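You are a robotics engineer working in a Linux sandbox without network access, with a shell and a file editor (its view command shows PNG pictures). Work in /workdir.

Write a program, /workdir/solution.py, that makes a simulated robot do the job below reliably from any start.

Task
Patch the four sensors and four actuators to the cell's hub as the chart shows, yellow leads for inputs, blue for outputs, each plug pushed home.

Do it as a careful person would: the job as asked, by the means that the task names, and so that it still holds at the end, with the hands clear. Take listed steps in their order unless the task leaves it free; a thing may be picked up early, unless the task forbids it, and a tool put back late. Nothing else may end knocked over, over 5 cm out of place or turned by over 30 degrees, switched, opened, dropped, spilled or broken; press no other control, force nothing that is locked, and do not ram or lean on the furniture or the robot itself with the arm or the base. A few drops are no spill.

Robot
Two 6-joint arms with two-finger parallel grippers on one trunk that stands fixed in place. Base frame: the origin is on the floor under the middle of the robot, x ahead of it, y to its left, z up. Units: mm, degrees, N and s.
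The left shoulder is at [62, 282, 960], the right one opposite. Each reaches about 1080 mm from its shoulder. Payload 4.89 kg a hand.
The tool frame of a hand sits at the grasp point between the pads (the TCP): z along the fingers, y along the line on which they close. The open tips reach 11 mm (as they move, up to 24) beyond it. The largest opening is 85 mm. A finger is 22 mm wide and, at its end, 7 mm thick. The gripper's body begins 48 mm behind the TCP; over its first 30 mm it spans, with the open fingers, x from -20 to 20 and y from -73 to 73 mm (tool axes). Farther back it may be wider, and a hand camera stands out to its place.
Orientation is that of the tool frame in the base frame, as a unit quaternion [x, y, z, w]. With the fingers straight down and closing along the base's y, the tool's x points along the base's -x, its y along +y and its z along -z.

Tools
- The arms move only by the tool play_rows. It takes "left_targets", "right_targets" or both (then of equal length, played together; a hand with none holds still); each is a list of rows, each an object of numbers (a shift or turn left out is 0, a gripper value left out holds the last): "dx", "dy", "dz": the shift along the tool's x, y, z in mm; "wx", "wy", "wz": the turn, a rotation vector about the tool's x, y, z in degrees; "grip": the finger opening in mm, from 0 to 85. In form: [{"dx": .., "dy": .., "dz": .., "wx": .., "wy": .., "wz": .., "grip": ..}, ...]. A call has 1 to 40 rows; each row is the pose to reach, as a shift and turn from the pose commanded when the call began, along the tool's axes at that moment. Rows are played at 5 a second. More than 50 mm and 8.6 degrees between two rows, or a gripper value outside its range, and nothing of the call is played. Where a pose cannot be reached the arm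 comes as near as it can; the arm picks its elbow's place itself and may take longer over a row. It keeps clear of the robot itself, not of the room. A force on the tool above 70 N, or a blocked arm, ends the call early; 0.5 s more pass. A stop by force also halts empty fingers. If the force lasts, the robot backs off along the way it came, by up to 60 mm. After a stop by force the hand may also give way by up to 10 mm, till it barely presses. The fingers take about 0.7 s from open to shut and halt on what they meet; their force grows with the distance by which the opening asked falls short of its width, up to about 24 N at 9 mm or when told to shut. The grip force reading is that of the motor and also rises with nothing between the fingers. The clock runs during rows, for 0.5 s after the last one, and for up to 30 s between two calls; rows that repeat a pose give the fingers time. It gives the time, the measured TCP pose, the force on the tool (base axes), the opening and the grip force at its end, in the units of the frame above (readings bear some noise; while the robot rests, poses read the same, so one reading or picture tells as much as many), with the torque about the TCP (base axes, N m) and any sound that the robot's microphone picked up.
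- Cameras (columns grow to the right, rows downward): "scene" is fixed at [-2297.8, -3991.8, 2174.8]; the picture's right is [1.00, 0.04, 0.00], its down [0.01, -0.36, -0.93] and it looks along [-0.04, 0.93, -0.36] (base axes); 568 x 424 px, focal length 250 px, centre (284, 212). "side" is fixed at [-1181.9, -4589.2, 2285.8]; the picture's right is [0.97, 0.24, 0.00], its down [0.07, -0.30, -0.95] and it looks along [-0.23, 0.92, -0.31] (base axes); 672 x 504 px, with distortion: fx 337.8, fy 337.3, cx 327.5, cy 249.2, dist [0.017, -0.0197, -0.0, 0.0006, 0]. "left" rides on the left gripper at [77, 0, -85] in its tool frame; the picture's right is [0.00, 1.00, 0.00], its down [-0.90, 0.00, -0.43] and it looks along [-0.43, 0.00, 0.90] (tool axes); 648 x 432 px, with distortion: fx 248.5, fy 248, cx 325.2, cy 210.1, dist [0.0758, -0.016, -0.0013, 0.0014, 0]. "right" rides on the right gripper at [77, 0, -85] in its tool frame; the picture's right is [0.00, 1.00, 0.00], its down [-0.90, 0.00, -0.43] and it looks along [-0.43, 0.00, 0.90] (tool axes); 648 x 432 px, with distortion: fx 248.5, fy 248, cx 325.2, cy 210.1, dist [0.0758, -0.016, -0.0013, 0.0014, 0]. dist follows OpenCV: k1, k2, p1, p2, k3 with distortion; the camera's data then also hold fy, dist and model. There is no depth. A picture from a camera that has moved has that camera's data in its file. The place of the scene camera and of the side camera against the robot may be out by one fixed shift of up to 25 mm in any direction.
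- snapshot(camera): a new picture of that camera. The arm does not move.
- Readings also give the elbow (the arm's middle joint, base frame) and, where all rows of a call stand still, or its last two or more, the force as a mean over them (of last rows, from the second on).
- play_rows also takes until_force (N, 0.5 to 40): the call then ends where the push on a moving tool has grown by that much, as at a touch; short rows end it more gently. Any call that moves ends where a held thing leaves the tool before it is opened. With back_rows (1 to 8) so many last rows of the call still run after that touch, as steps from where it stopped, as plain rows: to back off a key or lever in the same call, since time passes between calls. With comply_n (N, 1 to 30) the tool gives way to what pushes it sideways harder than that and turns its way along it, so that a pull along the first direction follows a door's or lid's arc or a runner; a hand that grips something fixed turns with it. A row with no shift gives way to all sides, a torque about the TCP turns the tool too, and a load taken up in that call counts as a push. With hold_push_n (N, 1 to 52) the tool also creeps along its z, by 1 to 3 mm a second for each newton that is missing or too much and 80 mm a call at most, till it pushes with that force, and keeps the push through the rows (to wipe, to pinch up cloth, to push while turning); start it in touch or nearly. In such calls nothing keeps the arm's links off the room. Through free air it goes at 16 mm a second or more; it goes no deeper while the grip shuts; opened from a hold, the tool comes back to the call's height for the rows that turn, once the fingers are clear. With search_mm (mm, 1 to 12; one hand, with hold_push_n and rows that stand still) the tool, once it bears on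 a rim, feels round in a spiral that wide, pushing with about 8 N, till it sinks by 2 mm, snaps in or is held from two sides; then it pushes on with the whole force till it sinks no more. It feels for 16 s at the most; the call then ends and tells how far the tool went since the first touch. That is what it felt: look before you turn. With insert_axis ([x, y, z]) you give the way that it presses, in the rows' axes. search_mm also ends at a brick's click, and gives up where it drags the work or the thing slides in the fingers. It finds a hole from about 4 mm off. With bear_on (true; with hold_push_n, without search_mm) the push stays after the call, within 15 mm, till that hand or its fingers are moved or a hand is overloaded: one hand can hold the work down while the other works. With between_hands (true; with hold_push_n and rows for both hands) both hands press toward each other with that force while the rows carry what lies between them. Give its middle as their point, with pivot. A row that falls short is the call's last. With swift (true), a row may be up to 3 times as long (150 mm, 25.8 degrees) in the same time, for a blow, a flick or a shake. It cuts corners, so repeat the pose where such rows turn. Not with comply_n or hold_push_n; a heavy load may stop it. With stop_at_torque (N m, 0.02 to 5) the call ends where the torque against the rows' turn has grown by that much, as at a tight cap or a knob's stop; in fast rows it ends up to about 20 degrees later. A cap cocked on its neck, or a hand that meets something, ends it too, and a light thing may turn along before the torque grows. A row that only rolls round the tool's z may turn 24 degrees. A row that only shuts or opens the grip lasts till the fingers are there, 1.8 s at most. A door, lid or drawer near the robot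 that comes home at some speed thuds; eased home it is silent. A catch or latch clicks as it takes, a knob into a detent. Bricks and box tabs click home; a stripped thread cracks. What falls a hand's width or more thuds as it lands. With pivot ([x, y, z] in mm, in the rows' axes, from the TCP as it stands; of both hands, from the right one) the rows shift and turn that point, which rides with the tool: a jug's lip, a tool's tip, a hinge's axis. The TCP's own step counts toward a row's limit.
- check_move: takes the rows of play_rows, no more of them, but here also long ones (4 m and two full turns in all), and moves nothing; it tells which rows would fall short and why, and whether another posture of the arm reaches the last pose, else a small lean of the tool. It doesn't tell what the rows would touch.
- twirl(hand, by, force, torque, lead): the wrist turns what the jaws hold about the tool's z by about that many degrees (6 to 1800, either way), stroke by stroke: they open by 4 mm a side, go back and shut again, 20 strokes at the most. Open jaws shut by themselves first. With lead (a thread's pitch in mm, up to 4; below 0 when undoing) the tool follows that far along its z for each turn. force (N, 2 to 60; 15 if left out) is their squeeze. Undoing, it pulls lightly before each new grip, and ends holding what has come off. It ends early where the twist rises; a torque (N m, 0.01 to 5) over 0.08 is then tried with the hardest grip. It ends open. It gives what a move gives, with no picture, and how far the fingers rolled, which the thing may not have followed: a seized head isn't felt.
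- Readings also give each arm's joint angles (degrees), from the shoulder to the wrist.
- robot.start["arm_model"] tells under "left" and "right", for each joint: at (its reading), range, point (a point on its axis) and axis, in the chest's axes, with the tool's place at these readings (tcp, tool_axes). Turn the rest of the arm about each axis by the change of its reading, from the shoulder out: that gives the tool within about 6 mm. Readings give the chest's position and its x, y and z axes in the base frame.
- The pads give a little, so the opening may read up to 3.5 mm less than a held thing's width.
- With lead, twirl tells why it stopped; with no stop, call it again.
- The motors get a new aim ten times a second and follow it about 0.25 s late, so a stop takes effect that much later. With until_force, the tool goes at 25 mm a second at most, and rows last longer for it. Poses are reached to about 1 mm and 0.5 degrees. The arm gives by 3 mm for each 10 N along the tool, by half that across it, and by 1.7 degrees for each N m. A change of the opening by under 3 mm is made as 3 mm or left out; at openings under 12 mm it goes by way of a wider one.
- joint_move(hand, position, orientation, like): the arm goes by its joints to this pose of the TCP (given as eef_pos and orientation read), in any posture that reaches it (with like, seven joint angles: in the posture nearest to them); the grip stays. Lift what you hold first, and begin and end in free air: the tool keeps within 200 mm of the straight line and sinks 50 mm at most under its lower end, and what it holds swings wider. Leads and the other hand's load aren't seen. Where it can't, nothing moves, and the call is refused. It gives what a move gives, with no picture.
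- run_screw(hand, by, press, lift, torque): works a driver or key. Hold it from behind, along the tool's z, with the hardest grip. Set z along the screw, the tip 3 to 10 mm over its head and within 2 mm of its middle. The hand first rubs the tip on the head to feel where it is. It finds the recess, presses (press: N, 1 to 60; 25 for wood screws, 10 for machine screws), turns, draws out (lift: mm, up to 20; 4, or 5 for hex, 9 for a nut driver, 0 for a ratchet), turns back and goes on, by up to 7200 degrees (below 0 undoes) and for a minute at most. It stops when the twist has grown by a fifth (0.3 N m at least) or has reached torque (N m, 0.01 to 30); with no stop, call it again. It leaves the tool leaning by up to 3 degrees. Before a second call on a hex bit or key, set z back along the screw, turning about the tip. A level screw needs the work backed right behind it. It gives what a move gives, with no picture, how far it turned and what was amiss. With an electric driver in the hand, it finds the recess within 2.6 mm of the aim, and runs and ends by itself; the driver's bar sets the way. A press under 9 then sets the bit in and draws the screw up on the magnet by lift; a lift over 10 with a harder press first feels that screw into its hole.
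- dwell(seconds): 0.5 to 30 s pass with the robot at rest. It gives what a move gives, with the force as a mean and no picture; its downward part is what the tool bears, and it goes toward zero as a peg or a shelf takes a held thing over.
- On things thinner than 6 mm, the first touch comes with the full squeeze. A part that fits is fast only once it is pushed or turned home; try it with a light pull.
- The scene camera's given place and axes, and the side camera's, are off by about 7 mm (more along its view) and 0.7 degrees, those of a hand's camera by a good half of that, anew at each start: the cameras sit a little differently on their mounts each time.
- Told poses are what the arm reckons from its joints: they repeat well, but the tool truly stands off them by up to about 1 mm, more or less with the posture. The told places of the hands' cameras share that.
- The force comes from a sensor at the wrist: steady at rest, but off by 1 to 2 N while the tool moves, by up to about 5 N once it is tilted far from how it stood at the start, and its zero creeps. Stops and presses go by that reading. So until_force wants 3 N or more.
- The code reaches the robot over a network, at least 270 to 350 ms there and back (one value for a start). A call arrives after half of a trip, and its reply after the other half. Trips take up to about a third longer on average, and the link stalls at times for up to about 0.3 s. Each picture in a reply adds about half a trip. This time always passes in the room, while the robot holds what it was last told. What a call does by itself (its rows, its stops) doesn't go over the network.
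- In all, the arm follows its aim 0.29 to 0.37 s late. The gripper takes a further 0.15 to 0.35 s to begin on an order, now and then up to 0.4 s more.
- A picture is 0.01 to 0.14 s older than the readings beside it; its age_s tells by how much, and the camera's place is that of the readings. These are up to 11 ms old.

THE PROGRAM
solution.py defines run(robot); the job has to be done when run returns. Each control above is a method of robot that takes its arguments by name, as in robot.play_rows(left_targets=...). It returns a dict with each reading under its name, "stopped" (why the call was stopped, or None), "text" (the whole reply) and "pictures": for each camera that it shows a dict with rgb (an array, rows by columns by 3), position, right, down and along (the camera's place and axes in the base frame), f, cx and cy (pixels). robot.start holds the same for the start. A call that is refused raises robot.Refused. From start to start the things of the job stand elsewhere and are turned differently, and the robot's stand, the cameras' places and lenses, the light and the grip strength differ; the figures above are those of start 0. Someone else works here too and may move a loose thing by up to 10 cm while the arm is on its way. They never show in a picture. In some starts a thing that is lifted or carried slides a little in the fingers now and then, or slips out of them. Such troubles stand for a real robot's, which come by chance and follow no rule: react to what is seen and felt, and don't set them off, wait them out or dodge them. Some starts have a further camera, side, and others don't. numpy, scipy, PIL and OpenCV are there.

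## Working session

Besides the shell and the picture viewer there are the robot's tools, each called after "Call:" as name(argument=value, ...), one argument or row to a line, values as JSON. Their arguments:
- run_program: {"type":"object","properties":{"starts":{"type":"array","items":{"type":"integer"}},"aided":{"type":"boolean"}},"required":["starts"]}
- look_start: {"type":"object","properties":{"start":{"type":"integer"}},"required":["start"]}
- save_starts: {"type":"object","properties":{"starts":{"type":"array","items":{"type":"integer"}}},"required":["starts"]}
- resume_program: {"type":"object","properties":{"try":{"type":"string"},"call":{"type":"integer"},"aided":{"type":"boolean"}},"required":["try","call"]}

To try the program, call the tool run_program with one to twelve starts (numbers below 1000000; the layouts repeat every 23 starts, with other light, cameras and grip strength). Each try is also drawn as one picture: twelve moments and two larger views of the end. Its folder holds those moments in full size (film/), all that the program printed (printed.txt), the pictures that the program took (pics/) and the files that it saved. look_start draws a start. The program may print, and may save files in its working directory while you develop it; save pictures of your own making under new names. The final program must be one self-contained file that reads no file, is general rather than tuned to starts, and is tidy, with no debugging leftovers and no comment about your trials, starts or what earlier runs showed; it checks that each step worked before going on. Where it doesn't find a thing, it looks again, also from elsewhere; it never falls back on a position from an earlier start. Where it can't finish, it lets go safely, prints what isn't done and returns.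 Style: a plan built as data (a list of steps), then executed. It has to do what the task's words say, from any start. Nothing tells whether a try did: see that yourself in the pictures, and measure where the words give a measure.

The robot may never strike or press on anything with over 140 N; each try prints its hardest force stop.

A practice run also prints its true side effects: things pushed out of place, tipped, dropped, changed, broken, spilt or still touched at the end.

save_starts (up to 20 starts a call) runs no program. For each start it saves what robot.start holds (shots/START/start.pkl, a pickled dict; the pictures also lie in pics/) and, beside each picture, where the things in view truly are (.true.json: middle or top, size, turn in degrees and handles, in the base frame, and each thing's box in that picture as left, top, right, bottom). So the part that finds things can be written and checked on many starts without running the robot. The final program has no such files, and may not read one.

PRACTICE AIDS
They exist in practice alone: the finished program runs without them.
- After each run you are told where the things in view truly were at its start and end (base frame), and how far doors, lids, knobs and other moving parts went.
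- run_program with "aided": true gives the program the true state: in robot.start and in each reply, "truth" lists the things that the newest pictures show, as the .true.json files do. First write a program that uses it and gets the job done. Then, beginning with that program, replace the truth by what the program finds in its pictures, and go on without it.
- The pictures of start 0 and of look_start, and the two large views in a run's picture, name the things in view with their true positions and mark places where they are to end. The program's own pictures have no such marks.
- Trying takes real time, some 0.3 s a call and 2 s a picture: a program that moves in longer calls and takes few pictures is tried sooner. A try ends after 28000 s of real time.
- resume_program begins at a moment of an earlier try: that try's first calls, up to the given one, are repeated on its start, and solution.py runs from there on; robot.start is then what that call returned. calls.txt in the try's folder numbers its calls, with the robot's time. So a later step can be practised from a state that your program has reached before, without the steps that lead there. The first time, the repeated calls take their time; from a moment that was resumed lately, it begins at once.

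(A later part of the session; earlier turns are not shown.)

Call:
run_program(
  starts=[0,1,2,4,5,6,7,8,9,13],
  aided=true,
)

```text
start 0: the program ran to its end; ended at 104 s after 55 calls; force stops 0; side effects: io yellow a is still touched; io yellow b is still touched; picture: runs/010_start0/film.png
truly, at the start (base frame, mm): yellow lead middle [809.0, 137.0, 743.0]; yellow plug middle [652.0, 137.0, 746.0], turned -89.0 degrees; yellow lead middle [880.0, 202.0, 743.0]; yellow plug middle [723.0, 197.0, 746.0], turned -91.0 degrees; yellow plug middle [1036.0, 207.0, 746.0], turned -91.0 degrees; yellow lead middle [735.0, 188.0, 745.0]; yellow plug middle [641.0, 213.0, 747.0], turned -75.0 degrees; yellow plug middle [665.0, 150.0, 746.0], turned 78.0 degrees; yellow lead middle [802.0, 302.0, 743.0]; yellow plug middle [647.0, 328.0, 746.0], turned -99.0 degrees; yellow plug middle [957.0, 279.0, 746.0], turned -99.0 degrees; blue lead middle [799.0, -318.0, 743.0]; blue plug middle [643.0, -323.0, 746.0], turned -88.0 degrees; blue plug middle [956.0, -314.0, 746.0], turned -88.0 degrees; blue lead middle [793.0, -350.0, 743.0]; blue plug middle [636.0, -355.0, 746.0], turned -88.0 degrees
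truly, at the end (base frame, mm): yellow lead middle [809.0, 134.0, 743.0]; yellow plug middle [652.0, 135.0, 746.0], turned -92.0 degrees; yellow plug middle [966.0, 128.0, 747.0], turned -91.0 degrees; yellow lead middle [722.0, 202.0, 1004.0]; yellow plug middle [720.0, 264.0, 1121.0], turned -180.0 degrees; yellow plug middle [724.0, 193.0, 849.0], turned -167.0 degrees; yellow lead middle [770.0, 208.0, 746.0]; yellow plug middle [704.0, 309.0, 747.0], turned -125.0 degrees; yellow plug middle [684.0, 144.0, 746.0], turned 90.0 degrees; yellow lead middle [803.0, 307.0, 743.0]; yellow plug middle [648.0, 329.0, 747.0], turned -92.0 degrees; yellow plug middle [957.0, 280.0, 747.0], turned -101.0 degrees; brown spares box lid flap middle [770.0, 445.0, 741.0], turned to 0.0 degrees (shut 90.0, open 0.0); brown spares box right lid wing middle [671.0, 534.0, 741.0], turned to 0.0 degrees (shut 90.0, open 0.0); brown spares box lid middle [770.0, 537.0, 741.0], turned to 0.0 degrees (shut 90.0, open 0.0); brown spares box left lid wing middle [869.0, 534.0, 741.0], turned to 0.0 degrees (shut 90.0, open 0.0)
truly, parts that move: brown spares box lid turns from 90 (shut) to 0 (open) degrees: 0 at the start, 0 to 0 on the way, 0 at the end; brown spares box lid flap turns from 90 (shut) to 0 (open) degrees: 0 at the start, 0 to 0 on the way, 0 at the end; brown spares box right lid wing turns from 90 (shut) to 0 (open) degrees: 0 at the start, 0 to 0 on the way, 0 at the end; brown spares box left lid wing turns from 90 (shut) to 0 (open) degrees: 0 at the start, 0 to 0 on the way, 0 at the end
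                               ~~~^^^^^^^^^^^^^
  File "solution.py", line 1200, in take_steps
    action(*arguments)
    ~~~~~~^^^^^^^^^^^^
  File "solution.py", line 990, in catch
    self.hang(holder, spot)
    ~~~~~~~~~^^^^^^^^^^^^^^
  File "solution.py", line 1259, in g
    try: r = f(self, *a, **k)
             ~^^^^^^^^^^^^^^^
  File "solution.py", line 960, in hang
    stages = HAND_OVER[giver.pose.position[2] < here.position[2] + 100:]
             ~~~~~~~~~^^^^^^^^^^^^^^^^^^^^^^^^^^^^^^^^^^^^^^^^^^^^^^^^^^
TypeError: slice indices must be integers or None or have an __index__ method

seated 0 t 103.5 troubles 1

start 1: the program ran to its end; ended at 31 s after 17 calls; force stops 0; side effects: none; picture: runs/010_start1/film.png
truly, at the start (base frame, mm): yellow lead middle [815.0, 132.0, 743.0]; yellow plug middle [659.0, 123.0, 746.0], turned -86.0 degrees; yellow plug middle [972.0, 143.0, 746.0], turned -86.0 degrees; yellow lead middle [843.0, 173.0, 743.0]; yellow plug middle [687.0, 162.0, 746.0], turned -86.0 degrees; yellow plug middle [999.0, 186.0, 746.0], turned -86.0 degrees; yellow lead middle [791.0, 262.0, 744.0]; yellow plug middle [641.0, 216.0, 746.0], turned -73.0 degrees; yellow plug middle [940.0, 310.0, 747.0], turned -72.0 degrees; yellow lead middle [862.0, 296.0, 743.0]; yellow plug middle [713.0, 344.0, 746.0], turned -108.0 degrees; yellow plug middle [1011.0, 249.0, 746.0], turned -108.0 degrees; blue lead middle [804.0, -303.0, 743.0]; blue plug middle [648.0, -307.0, 746.0], turned -89.0 degrees; blue plug middle [961.0, -300.0, 746.0], turned -89.0 degrees; blue lead middle [886.0, -460.0, 745.0]
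truly, at the end (base frame, mm): yellow lead middle [815.0, 132.0, 743.0]; yellow plug middle [659.0, 123.0, 746.0], turned -86.0 degrees; yellow plug middle [972.0, 143.0, 746.0], turned -86.0 degrees; yellow lead middle [843.0, 173.0, 743.0]; yellow plug middle [687.0, 162.0, 746.0], turned -86.0 degrees; yellow plug middle [999.0, 186.0, 746.0], turned -86.0 degrees; yellow lead middle [791.0, 262.0, 744.0]; yellow plug middle [641.0, 216.0, 746.0], turned -73.0 degrees; yellow plug middle [940.0, 310.0, 747.0], turned -72.0 degrees; yellow lead middle [862.0, 296.0, 743.0]; yellow plug middle [713.0, 344.0, 746.0], turned -108.0 degrees; yellow plug middle [1011.0, 249.0, 746.0], turned -108.0 degrees; blue lead middle [804.0, -303.0, 743.0]; blue plug middle [648.0, -307.0, 746.0], turned -89.0 degrees; blue plug middle [961.0, -300.0, 746.0], turned -89.0 degrees; blue lead middle [886.0, -460.0, 745.0]
Not done: no plug is home in LIGHT BARRIER, PROXIMITY, DOOR SWITCH, PRESSURE, BEACON, BUZZER, GRIPPER VALVE, BELT MOTOR, IN 1, IN 2, IN 3, IN 4, OUT 1, OUT 2, OUT 3, OUT 4.
seated 0 t 30.6 troubles 3

start 2: the program ran to its end; ended at 95 s after 47 calls; force stops 0; side effects: io yellow a is still touched; io yellow b is still touched; picture: runs/010_start2/film.png
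truly, at the start (base frame, mm): yellow lead middle [825.0, 235.0, 743.0]; yellow plug middle [668.0, 236.0, 746.0], turned -90.0 degrees; yellow plug middle [982.0, 236.0, 746.0], turned -90.0 degrees; yellow lead middle [791.0, 275.0, 743.0]; yellow plug middle [634.0, 274.0, 746.0], turned -89.0 degrees; yellow plug middle [947.0, 278.0, 746.0], turned -89.0 degrees; yellow lead middle [835.0, 313.0, 743.0]; yellow plug middle [678.0, 317.0, 746.0], turned -91.0 degrees; yellow plug middle [992.0, 311.0, 746.0], turned -91.0 degrees; yellow lead middle [812.0, 399.0, 743.0]; yellow plug middle [661.0, 358.0, 746.0], turned -74.0 degrees; yellow plug middle [963.0, 442.0, 746.0], turned -74.0 degrees; blue lead middle [895.0, -198.0, 743.0]; blue plug middle [739.0, -215.0, 746.0], turned -84.0 degrees; blue plug middle [1049.0, -170.0, 746.0], turned -74.0 degrees; blue lead middle [825.0, -227.0, 743.0]
truly, at the end (base frame, mm): yellow lead middle [825.0, 235.0, 743.0]; yellow plug middle [668.0, 236.0, 746.0], turned -90.0 degrees; yellow plug middle [982.0, 236.0, 746.0], turned -90.0 degrees; yellow lead middle [720.0, 301.0, 1005.0]; yellow plug middle [720.0, 364.0, 1120.0], turned 180.0 degrees; yellow plug middle [723.0, 292.0, 849.0], turned -166.0 degrees; yellow lead middle [835.0, 313.0, 743.0]; yellow plug middle [678.0, 317.0, 746.0], turned -91.0 degrees; yellow plug middle [992.0, 311.0, 746.0], turned -91.0 degrees; yellow lead middle [812.0, 399.0, 743.0]; yellow plug middle [661.0, 358.0, 746.0], turned -74.0 degrees; yellow plug middle [963.0, 442.0, 746.0], turned -74.0 degrees; brown spares box lid flap middle [770.0, 545.0, 741.0], turned to 0.0 degrees (shut 90.0, open 0.0); brown spares box right lid wing middle [671.0, 634.0, 741.0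], turned to 0.0 degrees (shut 90.0, open 0.0); brown spares box lid middle [770.0, 637.0, 741.0], turned to 0.0 degrees (shut 90.0, open 0.0); brown spares box left lid wing middle [869.0, 634.0, 741.0], turned to 0.0 degrees (shut 90.0, open 0.0)
truly, parts that move: brown spares box lid flap turns from 90 (shut) to 0 (open) degrees: 0 at the start, 0 to 0 on the way, 0 at the end; brown spares box lid turns from 90 (shut) to 0 (open) degrees: 0 at the start, 0 to 0 on the way, 0 at the end; brown spares box left lid wing turns from 90 (shut) to 0 (open) degrees: 0 at the start, 0 to 0 on the way, 0 at the end; brown spares box right lid wing turns from 90 (shut) to 0 (open) degrees: 0 at the start, 0 to 0 on the way, 0 at the end
                               ~~~^^^^^^^^^^^^^
  File "solution.py", line 1200, in take_steps
    action(*arguments)
    ~~~~~~^^^^^^^^^^^^
  File "solution.py", line 990, in catch
    self.hang(holder, spot)
    ~~~~~~~~~^^^^^^^^^^^^^^
  File "solution.py", line 1259, in g
    try: r = f(self, *a, **k)
             ~^^^^^^^^^^^^^^^
  File "solution.py", line 960, in hang
    stages = HAND_OVER[giver.pose.position[2] < here.position[2] + 100:]
             ~~~~~~~~~^^^^^^^^^^^^^^^^^^^^^^^^^^^^^^^^^^^^^^^^^^^^^^^^^^
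TypeError: slice indices must be integers or None or have an __index__ method

seated 0 t 94.7 troubles 0

start 4: the program ran to its end; ended at 93 s after 47 calls; force stops 0; side effects: io yellow a is still touched; io yellow b is still touched; picture: runs/010_start4/film.png
truly, at the start (base frame, mm): yellow lead middle [794.0, 236.0, 743.0]; yellow plug middle [637.0, 240.0, 746.0], turned -91.0 degrees; yellow plug middle [951.0, 233.0, 746.0], turned -91.0 degrees; yellow lead middle [810.0, 278.0, 743.0]; yellow plug middle [653.0, 279.0, 746.0], turned -90.0 degrees; yellow plug middle [967.0, 279.0, 746.0], turned -90.0 degrees; yellow lead middle [784.0, 316.0, 743.0]; yellow plug middle [628.0, 323.0, 746.0], turned -92.0 degrees; yellow plug middle [941.0, 311.0, 746.0], turned -92.0 degrees; yellow lead middle [899.0, 396.0, 743.0]; yellow plug middle [743.0, 408.0, 746.0], turned -94.0 degrees; yellow plug middle [1056.0, 386.0, 746.0], turned -94.0 degrees; blue lead middle [817.0, -220.0, 743.0]; blue plug middle [661.0, -220.0, 746.0], turned -90.0 degrees; blue plug middle [974.0, -221.0, 746.0], turned -90.0 degrees; blue lead middle [829.0, -262.0, 743.0]
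truly, at the end (base frame, mm): yellow lead middle [794.0, 236.0, 743.0]; yellow plug middle [637.0, 240.0, 746.0], turned -91.0 degrees; yellow plug middle [951.0, 233.0, 746.0], turned -91.0 degrees; yellow lead middle [718.0, 301.0, 1005.0]; yellow plug middle [721.0, 365.0, 1120.0], turned 180.0 degrees; yellow plug middle [716.0, 290.0, 849.0], turned -168.0 degrees; yellow lead middle [784.0, 316.0, 743.0]; yellow plug middle [628.0, 323.0, 746.0], turned -92.0 degrees; yellow plug middle [941.0, 311.0, 746.0], turned -92.0 degrees; yellow lead middle [899.0, 396.0, 743.0]; yellow plug middle [743.0, 408.0, 746.0], turned -94.0 degrees; yellow plug middle [1056.0, 386.0, 746.0], turned -94.0 degrees; brown spares box lid flap middle [770.0, 545.0, 741.0], turned to 0.0 degrees (shut 90.0, open 0.0); brown spares box right lid wing middle [671.0, 634.0, 741.0], turned to 0.0 degrees (shut 90.0, open 0.0); brown spares box lid middle [770.0, 637.0, 741.0], turned to 0.0 degrees (shut 90.0, open 0.0); brown spares box left lid wing middle [869.0, 634.0, 741.0], turned to 0.0 degrees (shut 90.0, open 0.0)
truly, parts that move: brown spares box lid turns from 90 (shut) to 0 (open) degrees: 0 at the start, 0 to 0 on the way, 0 at the end; brown spares box lid flap turns from 90 (shut) to 0 (open) degrees: 0 at the start, 0 to 0 on the way, 0 at the end; brown spares box left lid wing turns from 90 (shut) to 0 (open) degrees: 0 at the start, 0 to 0 on the way, 0 at the end; brown spares box right lid wing turns from 90 (shut) to 0 (open) degrees: 0 at the start, 0 to 0 on the way, 0 at the end
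                               ~~~^^^^^^^^^^^^^
  File "solution.py", line 1200, in take_steps
    action(*arguments)
    ~~~~~~^^^^^^^^^^^^
  File "solution.py", line 990, in catch
    self.hang(holder, spot)
    ~~~~~~~~~^^^^^^^^^^^^^^
  File "solution.py", line 1259, in g
    try: r = f(self, *a, **k)
             ~^^^^^^^^^^^^^^^
  File "solution.py", line 960, in hang
    stages = HAND_OVER[giver.pose.position[2] < here.position[2] + 100:]
             ~~~~~~~~~^^^^^^^^^^^^^^^^^^^^^^^^^^^^^^^^^^^^^^^^^^^^^^^^^^
TypeError: slice indices must be integers or None or have an __index__ method

seated 0 t 92.6 troubles 0

start 5: the program ran to its end; ended at 29 s after 17 calls; force stops 0; side effects: none; picture: runs/010_start5/film.png
truly, at the start (base frame, mm): yellow lead middle [856.0, 128.0, 743.0]; yellow plug middle [699.0, 120.0, 746.0], turned -87.0 degrees; yellow plug middle [1012.0, 138.0, 746.0], turned -87.0 degrees; yellow lead middle [873.0, 193.0, 743.0]; yellow plug middle [717.0, 180.0, 746.0], turned -85.0 degrees; yellow plug middle [1029.0, 208.0, 746.0], turned -85.0 degrees; yellow lead middle [810.0, 218.0, 743.0]; yellow plug middle [653.0, 219.0, 746.0], turned -90.0 degrees; yellow plug middle [967.0, 219.0, 746.0], turned -90.0 degrees; yellow lead middle [927.0, 286.0, 743.0]; yellow plug middle [771.0, 305.0, 746.0], turned -97.0 degrees; yellow plug middle [1083.0, 268.0, 746.0], turned -97.0 degrees; blue lead middle [807.0, -322.0, 743.0]; blue plug middle [650.0, -318.0, 746.0], turned -92.0 degrees; blue plug middle [963.0, -327.0, 746.0], turned -92.0 degrees; blue lead middle [893.0, -409.0, 743.0]
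truly, at the end (base frame, mm): yellow lead middle [856.0, 128.0, 743.0]; yellow plug middle [699.0, 120.0, 746.0], turned -87.0 degrees; yellow plug middle [1012.0, 138.0, 746.0], turned -87.0 degrees; yellow lead middle [873.0, 193.0, 743.0]; yellow plug middle [717.0, 180.0, 746.0], turned -85.0 degrees; yellow plug middle [1029.0, 208.0, 746.0], turned -85.0 degrees; yellow lead middle [810.0, 218.0, 743.0]; yellow plug middle [967.0, 219.0, 746.0], turned -90.0 degrees; yellow lead middle [927.0, 286.0, 743.0]; yellow plug middle [1083.0, 268.0, 746.0], turned -97.0 degrees; blue lead middle [807.0, -322.0, 743.0]; blue plug middle [650.0, -318.0, 746.0], turned -92.0 degrees; blue plug middle [963.0, -327.0, 746.0], turned -92.0 degrees; blue lead middle [893.0, -409.0, 743.0]; blue plug middle [744.0, -364.0, 747.0], turned -117.0 degrees; blue plug middle [1048.0, -429.0, 746.0], turned -97.0 degrees
Not done: no plug is home in LIGHT BARRIER, PROXIMITY, DOOR SWITCH, PRESSURE, BEACON, BUZZER, GRIPPER VALVE, BELT MOTOR, IN 1, IN 2, IN 3, IN 4, OUT 1, OUT 2, OUT 3, OUT 4.
seated 0 t 28.8 troubles 3

start 6: the program ran to its end; ended at 119 s after 61 calls; force stops 0; side effects: io yellow a is still touched; io yellow b is still touched; picture: runs/010_start6/film.png
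truly, at the start (base frame, mm): yellow lead middle [906.0, 292.0, 744.0]; yellow plug middle [751.0, 312.0, 746.0], turned -96.0 degrees; yellow plug middle [1062.0, 273.0, 746.0], turned -95.0 degrees; yellow lead middle [823.0, 287.0, 743.0]; yellow plug middle [668.0, 265.0, 746.0], turned -85.0 degrees; yellow plug middle [978.0, 310.0, 746.0], turned -86.0 degrees; yellow lead middle [798.0, 348.0, 743.0]; yellow plug middle [641.0, 343.0, 746.0], turned -88.0 degrees; yellow plug middle [954.0, 355.0, 746.0], turned -88.0 degrees; yellow lead middle [844.0, 402.0, 743.0]; yellow plug middle [688.0, 410.0, 746.0], turned -93.0 degrees; yellow plug middle [1001.0, 395.0, 746.0], turned -93.0 degrees; blue lead middle [813.0, -155.0, 743.0]; blue plug middle [656.0, -159.0, 746.0], turned -89.0 degrees; blue plug middle [970.0, -153.0, 746.0], turned -89.0 degrees; blue lead middle [820.0, -202.0, 743.0]
truly, at the end (base frame, mm): yellow lead middle [906.0, 292.0, 744.0]; yellow plug middle [750.0, 310.0, 747.0], turned -96.0 degrees; yellow plug middle [1062.0, 273.0, 747.0], turned -96.0 degrees; yellow lead middle [823.0, 288.0, 743.0]; yellow plug middle [668.0, 265.0, 747.0], turned -83.0 degrees; yellow plug middle [978.0, 310.0, 747.0], turned -86.0 degrees; yellow lead middle [719.0, 352.0, 1004.0]; yellow plug middle [721.0, 415.0, 1121.0], turned -180.0 degrees; yellow plug middle [721.0, 343.0, 848.0], turned -168.0 degrees; yellow lead middle [844.0, 402.0, 743.0]; yellow plug middle [688.0, 410.0, 746.0], turned -93.0 degrees; yellow plug middle [1001.0, 395.0, 746.0], turned -93.0 degrees; brown spares box lid flap middle [770.0, 595.0, 741.0], turned to 0.0 degrees (shut 90.0, open 0.0); brown spares box right lid wing middle [671.0, 684.0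, 741.0], turned to 0.0 degrees (shut 90.0, open 0.0); brown spares box lid middle [770.0, 687.0, 741.0], turned to 0.0 degrees (shut 90.0, open 0.0); brown spares box left lid wing middle [869.0, 684.0, 741.0], turned to 0.0 degrees (shut 90.0, open 0.0)
truly, parts that move: brown spares box lid turns from 90 (shut) to 0 (open) degrees: 0 at the start, 0 to 0 on the way, 0 at the end; brown spares box lid flap turns from 90 (shut) to 0 (open) degrees: 0 at the start, 0 to 0 on the way, 0 at the end; brown spares box right lid wing turns from 90 (shut) to 0 (open) degrees: 0 at the start, 0 to 0 on the way, 0 at the end; brown spares box left lid wing turns from 90 (shut) to 0 (open) degrees: 0 at the start, 0 to 0 on the way, 0 at the end
                               ~~~^^^^^^^^^^^^^
  File "solution.py", line 1200, in take_steps
    action(*arguments)
    ~~~~~~^^^^^^^^^^^^
  File "solution.py", line 990, in catch
    self.hang(holder, spot)
    ~~~~~~~~~^^^^^^^^^^^^^^
  File "solution.py", line 1259, in g
    try: r = f(self, *a, **k)
             ~^^^^^^^^^^^^^^^
  File "solution.py", line 960, in hang
    stages = HAND_OVER[giver.pose.position[2] < here.position[2] + 100:]
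             ~~~~~~~~~^^^^^^^^^^^^^^^^^^^^^^^^^^^^^^^^^^^^^^^^^^^^^^^^^^
TypeError: slice indices must be integers or None or have an __index__ method

seated 0 t 118.1 troubles 0

start 7: the program ran to its end; ended at 91 s after 47 calls; force stops 0; side effects: io yellow a is still touched; io yellow b is still touched; picture: runs/010_start7/film.png
truly, at the start (base frame, mm): yellow lead middle [809.0, 179.0, 743.0]; yellow plug middle [652.0, 180.0, 746.0], turned -90.0 degrees; yellow plug middle [966.0, 179.0, 746.0], turned -90.0 degrees; yellow lead middle [810.0, 228.0, 743.0]; yellow plug middle [653.0, 229.0, 746.0], turned -90.0 degrees; yellow plug middle [967.0, 229.0, 746.0], turned -90.0 degrees; yellow lead middle [793.0, 264.0, 743.0]; yellow plug middle [636.0, 261.0, 746.0], turned -89.0 degrees; yellow plug middle [949.0, 269.0, 746.0], turned -89.0 degrees; yellow lead middle [799.0, 317.0, 743.0]; yellow plug middle [643.0, 306.0, 746.0], turned -85.0 degrees; yellow plug middle [955.0, 331.0, 746.0], turned -85.0 degrees; blue lead middle [894.0, -301.0, 743.0]; blue plug middle [739.0, -275.0, 746.0], turned -100.0 degrees; blue plug middle [1048.0, -329.0, 746.0], turned -100.0 degrees; blue lead middle [785.0, -314.0, 743.0]
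truly, at the end (base frame, mm): yellow lead middle [719.0, 252.0, 1003.0]; yellow plug middle [721.0, 316.0, 1120.0], turned -180.0 degrees; yellow plug middle [720.0, 242.0, 847.0], turned -173.0 degrees; yellow lead middle [809.0, 231.0, 743.0]; yellow plug middle [652.0, 229.0, 746.0], turned -87.0 degrees; yellow plug middle [966.0, 229.0, 746.0], turned -91.0 degrees; yellow lead middle [793.0, 264.0, 743.0]; yellow plug middle [636.0, 261.0, 746.0], turned -89.0 degrees; yellow plug middle [949.0, 269.0, 746.0], turned -89.0 degrees; yellow lead middle [799.0, 317.0, 743.0]; yellow plug middle [643.0, 306.0, 746.0], turned -85.0 degrees; yellow plug middle [955.0, 331.0, 746.0], turned -85.0 degrees; brown spares box lid flap middle [770.0, 495.0, 741.0], turned to 0.0 degrees (shut 90.0, open 0.0); brown spares box right lid wing middle [671.0, 584.0, 741.0], turned to 0.0 degrees (shut 90.0, open 0.0); brown spares box lid middle [770.0, 587.0, 741.0], turned to 0.0 degrees (shut 90.0, open 0.0); brown spares box left lid wing middle [869.0, 584.0, 741.0], turned to 0.0 degrees (shut 90.0, open 0.0)
truly, parts that move: brown spares box lid flap turns from 90 (shut) to 0 (open) degrees: 0 at the start, 0 to 0 on the way, 0 at the end; brown spares box right lid wing turns from 90 (shut) to 0 (open) degrees: 0 at the start, 0 to 0 on the way, 0 at the end; brown spares box lid turns from 90 (shut) to 0 (open) degrees: 0 at the start, 0 to 0 on the way, 0 at the end; brown spares box left lid wing turns from 90 (shut) to 0 (open) degrees: 0 at the start, 0 to 0 on the way, 0 at the end
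                               ~~~^^^^^^^^^^^^^
  File "solution.py", line 1200, in take_steps
    action(*arguments)
    ~~~~~~^^^^^^^^^^^^
  File "solution.py", line 990, in catch
    self.hang(holder, spot)
    ~~~~~~~~~^^^^^^^^^^^^^^
  File "solution.py", line 1259, in g
    try: r = f(self, *a, **k)
             ~^^^^^^^^^^^^^^^
  File "solution.py", line 960, in hang
    stages = HAND_OVER[giver.pose.position[2] < here.position[2] + 100:]
             ~~~~~~~~~^^^^^^^^^^^^^^^^^^^^^^^^^^^^^^^^^^^^^^^^^^^^^^^^^^
TypeError: slice indices must be integers or None or have an __index__ method

seated 0 t 90.3 troubles 0

start 8: the program ran to its end; ended at 95 s after 47 calls; force stops 0; side effects: io yellow a is still touched; io yellow b is still touched; picture: runs/010_start8/film.png
truly, at the start (base frame, mm): yellow lead middle [856.0, 213.0, 743.0]; yellow plug middle [702.0, 236.0, 746.0], turned -99.0 degrees; yellow lead middle [793.0, 259.0, 743.0]; yellow plug middle [637.0, 263.0, 746.0], turned -91.0 degrees; yellow plug middle [950.0, 257.0, 746.0], turned -91.0 degrees; yellow lead middle [811.0, 356.0, 745.0]; yellow plug middle [664.0, 409.0, 746.0], turned -107.0 degrees; yellow plug middle [959.0, 305.0, 746.0], turned -110.0 degrees; yellow lead middle [827.0, 384.0, 743.0]; yellow plug middle [675.0, 349.0, 746.0], turned -82.0 degrees; yellow plug middle [978.0, 427.0, 746.0], turned -77.0 degrees; blue lead middle [812.0, -209.0, 743.0]; blue plug middle [655.0, -210.0, 746.0], turned -90.0 degrees; blue plug middle [969.0, -209.0, 746.0], turned -90.0 degrees; blue lead middle [812.0, -286.0, 744.0]; blue plug middle [660.0, -247.0, 746.0], turned -111.0 degrees
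truly, at the end (base frame, mm): yellow lead middle [856.0, 213.0, 743.0]; yellow plug middle [702.0, 236.0, 746.0], turned -99.0 degrees; yellow plug middle [1011.0, 188.0, 746.0], turned -104.0 degrees; yellow lead middle [720.0, 302.0, 1006.0]; yellow plug middle [721.0, 363.0, 1121.0], turned 179.0 degrees; yellow plug middle [721.0, 295.0, 850.0], turned -169.0 degrees; yellow lead middle [812.0, 358.0, 745.0]; yellow plug middle [664.0, 410.0, 747.0], turned -105.0 degrees; yellow plug middle [960.0, 305.0, 747.0], turned -111.0 degrees; yellow lead middle [828.0, 383.0, 743.0]; yellow plug middle [675.0, 349.0, 747.0], turned -82.0 degrees; yellow plug middle [978.0, 428.0, 747.0], turned -76.0 degrees; brown spares box lid flap middle [770.0, 545.0, 741.0], turned to 0.0 degrees (shut 90.0, open 0.0); brown spares box right lid wing middle [671.0, 634.0, 741.0], turned to 0.0 degrees (shut 90.0, open 0.0); brown spares box lid middle [770.0, 637.0, 741.0], turned to 0.0 degrees (shut 90.0, open 0.0); brown spares box left lid wing middle [869.0, 634.0, 741.0], turned to 0.0 degrees (shut 90.0, open 0.0)
truly, parts that move: brown spares box lid turns from 90 (shut) to 0 (open) degrees: 0 at the start, 0 to 0 on the way, 0 at the end; brown spares box lid flap turns from 90 (shut) to 0 (open) degrees: 0 at the start, 0 to 0 on the way, 0 at the end; brown spares box left lid wing turns from 90 (shut) to 0 (open) degrees: 0 at the start, 0 to 0 on the way, 0 at the end; brown spares box right lid wing turns from 90 (shut) to 0 (open) degrees: 0 at the start, 0 to 0 on the way, 0 at the end
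                               ~~~^^^^^^^^^^^^^
  File "solution.py", line 1200, in take_steps
    action(*arguments)
    ~~~~~~^^^^^^^^^^^^
  File "solution.py", line 990, in catch
    self.hang(holder, spot)
    ~~~~~~~~~^^^^^^^^^^^^^^
  File "solution.py", line 1259, in g
    try: r = f(self, *a, **k)
             ~^^^^^^^^^^^^^^^
  File "solution.py", line 960, in hang
    stages = HAND_OVER[giver.pose.position[2] < here.position[2] + 100:]
             ~~~~~~~~~^^^^^^^^^^^^^^^^^^^^^^^^^^^^^^^^^^^^^^^^^^^^^^^^^^
TypeError: slice indices must be integers or None or have an __index__ method

seated 0 t 94.4 troubles 0

start 9: the program ran to its end; ended at 96 s after 47 calls; force stops 0; side effects: io yellow a is still touched; io yellow b is still touched; picture: runs/010_start9/film.png
truly, at the start (base frame, mm): yellow lead middle [798.0, 231.0, 743.0]; yellow plug middle [642.0, 244.0, 746.0], turned -94.0 degrees; yellow plug middle [954.0, 221.0, 746.0], turned -94.0 degrees; yellow lead middle [825.0, 272.0, 743.0]; yellow plug middle [669.0, 282.0, 746.0], turned -93.0 degrees; yellow plug middle [982.0, 264.0, 746.0], turned -93.0 degrees; yellow lead middle [781.0, 290.0, 746.0]; yellow plug middle [626.0, 310.0, 746.0], turned 86.0 degrees; yellow plug middle [931.0, 246.0, 746.0], turned 69.0 degrees; yellow lead middle [874.0, 346.0, 743.0]; yellow plug middle [721.0, 382.0, 746.0], turned -102.0 degrees; yellow plug middle [1024.0, 301.0, 746.0], turned -112.0 degrees; blue lead middle [822.0, -218.0, 743.0]; blue plug middle [665.0, -222.0, 746.0], turned -89.0 degrees; blue plug middle [978.0, -214.0, 746.0], turned -87.0 degrees; blue lead middle [810.0, -257.0, 745.0]
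truly, at the end (base frame, mm): yellow lead middle [722.0, 303.0, 1003.0]; yellow plug middle [721.0, 365.0, 1120.0], turned -180.0 degrees; yellow plug middle [724.0, 294.0, 847.0], turned -171.0 degrees; yellow lead middle [825.0, 275.0, 743.0]; yellow plug middle [668.0, 283.0, 747.0], turned -92.0 degrees; yellow plug middle [981.0, 265.0, 747.0], turned -94.0 degrees; yellow lead middle [781.0, 290.0, 746.0]; yellow plug middle [626.0, 310.0, 746.0], turned 86.0 degrees; yellow plug middle [931.0, 246.0, 746.0], turned 69.0 degrees; yellow lead middle [874.0, 346.0, 743.0]; yellow plug middle [721.0, 382.0, 746.0], turned -102.0 degrees; yellow plug middle [1024.0, 301.0, 746.0], turned -112.0 degrees; brown spares box lid flap middle [770.0, 545.0, 741.0], turned to 0.0 degrees (shut 90.0, open 0.0); brown spares box right lid wing middle [671.0, 634.0, 741.0], turned to 0.0 degrees (shut 90.0, open 0.0); brown spares box lid middle [770.0, 637.0, 741.0], turned to 0.0 degrees (shut 90.0, open 0.0); brown spares box left lid wing middle [869.0, 634.0, 741.0], turned to 0.0 degrees (shut 90.0, open 0.0)
truly, parts that move: brown spares box right lid wing turns from 90 (shut) to 0 (open) degrees: 0 at the start, 0 to 0 on the way, 0 at the end; brown spares box lid flap turns from 90 (shut) to 0 (open) degrees: 0 at the start, 0 to 0 on the way, 0 at the end; brown spares box lid turns from 90 (shut) to 0 (open) degrees: 0 at the start, 0 to 0 on the way, 0 at the end; brown spares box left lid wing turns from 90 (shut) to 0 (open) degrees: 0 at the start, 0 to 0 on the way, 0 at the end
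                               ~~~^^^^^^^^^^^^^
  File "solution.py", line 1200, in take_steps
    action(*arguments)
    ~~~~~~^^^^^^^^^^^^
  File "solution.py", line 990, in catch
    self.hang(holder, spot)
    ~~~~~~~~~^^^^^^^^^^^^^^
  File "solution.py", line 1259, in g
    try: r = f(self, *a, **k)
             ~^^^^^^^^^^^^^^^
  File "solution.py", line 960, in hang
    stages = HAND_OVER[giver.pose.position[2] < here.position[2] + 100:]
             ~~~~~~~~~^^^^^^^^^^^^^^^^^^^^^^^^^^^^^^^^^^^^^^^^^^^^^^^^^^
TypeError: slice indices must be integers or None or have an __index__ method

seated 0 t 94.8 troubles 0

start 13: the program ran to its end; ended at 105 s after 54 calls; force stops 0; side effects: io yellow a is still touched; io yellow b is still touched; picture: runs/010_start13/film.png
truly, at the start (base frame, mm): yellow lead middle [897.0, 259.0, 746.0]; yellow plug middle [756.0, 322.0, 750.0], turned -118.0 degrees; yellow plug middle [1050.0, 246.0, 746.0], turned -83.0 degrees; yellow lead middle [779.0, 389.0, 746.0]; yellow plug middle [733.0, 245.0, 746.0], turned -38.0 degrees; yellow plug middle [760.0, 540.0, 749.0], turned 18.0 degrees; yellow lead middle [802.0, 315.0, 743.0]; yellow plug middle [646.0, 324.0, 746.0], turned -93.0 degrees; yellow plug middle [959.0, 303.0, 746.0], turned -94.0 degrees; yellow lead middle [781.0, 395.0, 743.0]; yellow plug middle [624.0, 392.0, 746.0], turned -89.0 degrees; yellow plug middle [938.0, 400.0, 746.0], turned -89.0 degrees; blue lead middle [782.0, -199.0, 743.0]; blue plug middle [625.0, -199.0, 746.0], turned -90.0 degrees; blue plug middle [939.0, -201.0, 746.0], turned -90.0 degrees; blue lead middle [785.0, -258.0, 743.0]
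truly, at the end (base frame, mm): yellow lead middle [910.0, 283.0, 745.0]; yellow plug middle [756.0, 315.0, 750.0], turned -101.0 degrees; yellow plug middle [1064.0, 253.0, 747.0], turned -102.0 degrees; yellow lead middle [782.0, 384.0, 746.0]; yellow plug middle [740.0, 237.0, 747.0], turned 154.0 degrees; yellow plug middle [766.0, 536.0, 750.0], turned -175.0 degrees; yellow lead middle [802.0, 315.0, 743.0]; yellow plug middle [646.0, 322.0, 747.0], turned -91.0 degrees; yellow plug middle [958.0, 302.0, 747.0], turned -95.0 degrees; yellow lead middle [720.0, 305.0, 1003.0]; yellow plug middle [720.0, 367.0, 1120.0], turned -180.0 degrees; yellow plug middle [719.0, 297.0, 847.0], turned -168.0 degrees; blue lead middle [782.0, -199.0, 743.0]; blue lead middle [785.0, -258.0, 743.0]; blue lead middle [887.0, -313.0, 743.0]; blue plug middle [1043.0, -321.0, 746.0], turned -93.0 degrees
                               ~~~^^^^^^^^^^^^^
  File "solution.py", line 1200, in take_steps
    action(*arguments)
    ~~~~~~^^^^^^^^^^^^
  File "solution.py", line 990, in catch
    self.hang(holder, spot)
    ~~~~~~~~~^^^^^^^^^^^^^^
  File "solution.py", line 1259, in g
    try: r = f(self, *a, **k)
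             ~^^^^^^^^^^^^^^^
  File "solution.py", line 960, in hang
    stages = HAND_OVER[giver.pose.position[2] < here.position[2] + 100:]
             ~~~~~~~~~^^^^^^^^^^^^^^^^^^^^^^^^^^^^^^^^^^^^^^^^^^^^^^^^^^
TypeError: slice indices must be integers or None or have an __index__ method

seated 0 t 104.5 troubles 0
```

```bash
cd /workdir/dev; wc -l src/*; cat src/10_core.py src/20_hand.py
```

```text
  101 src/10_core.py
  174 src/20_hand.py
   77 src/30_view.py
   99 src/40_board.py
  104 src/45_chart.py
  168 src/50_plug.py
   72 src/60_grasp.py
  369 src/70_job.py
   57 src/80_plan.py
 1221 total
from dataclasses import dataclass
from itertools import combinations, permutations, product

import cv2
import numpy as np
from scipy.ndimage import gaussian_filter1d
from scipy.optimize import least_squares
from scipy.spatial.transform import Rotation

UP = np.array([0.0, 0.0, 1.0])
AHEAD = np.array([1.0, 0.0, 0.0])
LEFT = np.array([0.0, 1.0, 0.0])


class Trouble(Exception):
    """A step didn't work."""


# ---------------------------------------------------------------- geometry

def unit(vector):
    vector = np.asarray(vector, float)
    return vector / np.linalg.norm(vector, axis=-1, keepdims=True)


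def distance(a, b):
    return float(np.linalg.norm(np.subtract(a, b)))


def heading(degrees):
    """The level direction that lies so many degrees to the left of straight ahead."""
    return np.array([np.cos(np.radians(degrees)), np.sin(np.radians(degrees)), 0.0])


def turn(rotation_vector):
    return Rotation.from_rotvec(rotation_vector, degrees=True).as_matrix()


def turn_between(start, end):
    """The rotation vector, in the axes of start, that takes start to end."""
    return Rotation.from_matrix(start.T @ end).as_rotvec(degrees=True)


def angle_between(a, b):
    return float(np.degrees(np.arccos(np.clip(unit(a) @ unit(b), -1, 1))))


def frame(z, x):
    """Axes with this z, and an x as near to the given one as can be."""
    z = unit(z)
    x = unit(x - (x @ z) * z)
    return np.column_stack([x, np.cross(z, x), z])


def frame_about(axis):
    return frame(axis, np.eye(3)[np.argmin(np.abs(axis))])


def grid(*ranges):
    return np.stack(np.meshgrid(*ranges, indexing="ij"), -1).astype(float)


@dataclass
class Pose:
    position: np.ndarray
    axes: np.ndarray

    @staticmethod
    def placing(local, point, axes):
        """The pose with these axes that puts its own point `local` at `point`."""
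        return Pose(np.asarray(point, float) - axes @ local, axes)

    def world(self, local):
        return np.asarray(local) @ self.axes.T + self.position

    def local(self, points):
        return (np.asarray(points) - self.position) @ self.axes

    def shifted(self, shift):
        return Pose(self.position + shift, self.axes)

    def at_height(self, height):
        return self.shifted((height - self.position[2]) * UP)

    def at_least(self, height):
        return self.at_height(max(height, self.position[2]))

    @property
    def roll(self):
        """How far the y axis is turned about the vertical, from the base's y."""
        return float(np.degrees(np.arctan2(-self.axes[0, 1], self.axes[1, 1])))

    def turn_to(self, other):
        """The turn about the vertical, never by way of the back, and the tilt that is left besides."""
        roll = other.roll - self.roll
        return roll, turn_between(turn(roll * UP) @ self.axes, other.axes)

    def toward(self, other, share):
        roll, tilt = self.turn_to(other)
        return Pose(self.position + share * (other.position - self.position),
                    turn(share * roll * UP) @ self.axes @ turn(share * tilt))

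# ---------------------------------------------------------------- the robot

CAMERA_MOUNT = Pose(np.array([77.0, 0.0, -85.0]), frame(np.array([-0.4305, 0.0, 0.9026]), LEFT))
WIDE_OPEN = 85.0


def fingertip_reach(opening):
    return 24.0 - 13.0 * (opening / WIDE_OPEN) ** 2


def slab(half_x, outline):
    """Corners of a prism: an outline of (y, z) points, extended by half_x either way."""
    return np.array([(x, y, z) for x in (-half_x, half_x) for y, z in outline], float)


def finger_parts(opening):
    """The palm and the fingers as convex parts, in the tool frame."""
    inner, tip = opening / 2, fingertip_reach(opening)
    knuckle = -70 - 20 * (opening / WIDE_OPEN) ** 2
    finger = [slab(11, [(inner, tip), (inner + 6, tip), (inner + 12, tip - 7), (inner + 12, tip - 38),
                        (inner, tip - 38)]),
              slab(16, [(inner, tip - 38), (inner + 26, tip - 42), (65 + opening / 10, knuckle),
                        (40, -95), (5, -85), (inner / 2, -55)])]
    palm = slab(10, [(-24, -48), (24, -48), (40, -80), (38, -100), (-38, -100), (-40, -80)])
    return finger + [part * [1, -1, 1] for part in finger] + [palm]


class Arm:
    """Where an arm can go, from the model of its joints."""
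    JOINTS = [0, 1, 3, 4, 5, 6]

    def __init__(self, start, name):
        model = start["arm_model"][name]
        chest = Pose(np.array(start["chest position"]), np.array(start["chest axes"]).T)
        self.rest = np.array(model["at"])[self.JOINTS]
        self.limits = np.array(model["range"])[self.JOINTS] + [4, -4]
        self.limits[2, 0] += 10
        self.points = chest.world(np.array(model["point"])[self.JOINTS])
        self.axes = unit(np.array(model["axis"])[self.JOINTS] @ chest.axes.T)
        tool_axes = Rotation.from_matrix(chest.axes @ np.array(model["tool_axes"]).T).as_matrix()
        self.tool = Pose(chest.world(model["tcp"]), tool_axes)

    def forward(self, angles):
        """The tool's pose, and each joint's point and axis."""
        link, points, axes = Pose(np.zeros(3), np.eye(3)), [], []
        for point, axis, spin in zip(self.points, self.axes, turn(self.axes * (angles - self.rest)[:, None])):
            points.append(link.world(point))
            axes.append(link.axes @ axis)
            link = Pose(link.world(point - spin @ point), link.axes @ spin)
        return Pose(link.world(self.tool.position), link.axes @ self.tool.axes), np.array(points), np.array(axes)

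    def solve(self, goal, angles):
        """Joint angles near the given ones that reach the goal, or None."""
        for _ in range(25):
            tool, points, axes = self.forward(angles)
            error = np.r_[(goal.position - tool.position) / 300,
                          Rotation.from_matrix(goal.axes @ tool.axes.T).as_rotvec()]
            if error @ error < 1e-5:
                return angles
            jacobian = np.vstack([np.cross(axes, tool.position - points).T / 300, axes.T])
            step = np.degrees(np.linalg.solve(jacobian.T @ jacobian + 1e-4 * np.eye(6), jacobian.T @ error))
            angles = np.clip(angles + step / max(1, np.abs(step).max() / 25), *self.limits.T)
        return None


class Hand:
    """One gripper with its camera, its latest readings and what it holds."""

    def __init__(self, rig, name):
        self.rig, self.name = rig, name
        self.side = 1 if name == "left" else -1
        self.arm = Arm(rig.robot.start, name)
        self.mount_error = np.zeros(6)
        self.board = None
        self.plug = None
        self.ready = False

    def read(self, reply):
        self.pose = Pose(np.array(reply[self.name + "_eef_pos"], float),
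                         Rotation.from_quat(reply[self.name + "_orientation"]).as_matrix())
        self.force = np.array(reply[self.name + "_contact_force"], float)
        self.opening = reply[self.name + "_grip_width"]
        if self.opening < 2:
            self.plug = None
        self.ready = self.ready and self.plug is not None and self.pinches_plug()

    def pinches_plug(self):
        return abs(self.opening - 13) < 1.2

    def holds_flat(self):
        """Whether the plug lies across the fingertips, as it was taken from the bench."""
        return self.plug.axis[2] < 0.4

    def reaches(self, pose):
        """Whether the arm gets there in its usual posture."""
        guess = np.array([10.0, 45.0, 70.0, 120.0, 90.0, np.clip(self.side * pose.roll, -160, 160)])
        return self.arm.solve(pose, guess) is not None

    def rows(self, path, counts, grip):
        rows, here = [], self.pose
        for goal, count in zip(path, counts):
            for share in np.arange(1, count + 1) / count:
                pose = here.toward(goal, share)
                values = np.r_[self.pose.local(pose.position), turn_between(self.pose.axes, pose.axes)]
                rows.append(dict(zip(("dx", "dy", "dz", "wx", "wy", "wz"), values.round(3).tolist())))
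            here = goal
        return rows if grip is None else [dict(row, grip=float(grip)) for row in rows]

    def move(self, *path, **options):
        return self.rig.move({self: path}, **options)

    def grip(self, opening):
        self.plug, self.ready = None, False
        self.rig.play({self: [{"grip": float(opening)}] * 3})

    def look(self):
        picture = self.rig.robot.snapshot(camera=self.name)["pictures"][self.name]
        return View(picture, self.mount_error, self.opening)

    def look_from(self, pose, **options):
        self.move(pose, **options)
        return self.look()


class Rig:
    """Both hands, moved along paths of tool poses."""
    MOST_ROWS = 40

    def __init__(self, robot):
        self.robot = robot
        self.left, self.right = self.hands = Hand(self, "left"), Hand(self, "right")
        self.note(robot.start)

    def other(self, hand):
        return self.right if hand is self.left else self.left

    def on_side(self, side):
        return self.left if side > 0 else self.right

    def note(self, reply):
        for hand in self.hands:
            hand.read(reply)
        return reply

    def wait(self, seconds):
        self.note(self.robot.dwell(seconds=seconds))

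    def play(self, rows, **options):
        try:
            reply = self.robot.play_rows(**{hand.name + "_targets": own for hand, own in rows.items()}, **options)
        except self.robot.Refused as refusal:
            raise Trouble(f"a move was refused: {refusal}") from None
        return self.note(reply)

    def move(self, paths, stride=45.0, grip=None, **options):
        """Takes hands through equally long lists of poses together, at stride mm a row.

        Returns whether they got there; that they didn't is trouble unless a touch was to end the move."""
        legs = [[max(distance(a.position, b.position) / stride, np.hypot(*map(np.linalg.norm, a.turn_to(b))) / 7.0, 1)
                 for a, b in zip([hand.pose, *path], path)] for hand, path in paths.items()]
        counts = np.ceil(np.max(legs, axis=0)).astype(int)
        if counts.sum() > self.MOST_ROWS:
            if len(counts) == 1:
                paths = {hand: [hand.pose.toward(path[0], 0.5), path[0]] for hand, path in paths.items()}
            return all(self.move({hand: path[part] for hand, path in paths.items()}, stride, grip, **options)
                       for part in (np.s_[:1], np.s_[1:]))
        reply = self.play({hand: hand.rows(path, counts, grip) for hand, path in paths.items()}, **options)
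        if reply["stopped"] and "until_force" not in options:
            raise Trouble(f"a move was stopped: {reply['stopped']}")
        if not reply["stopped"] and max(distance(hand.pose.position, path[-1].position)
                                        for hand, path in paths.items()) > 15:
            raise Trouble("a move fell short")
        return not reply["stopped"]
```

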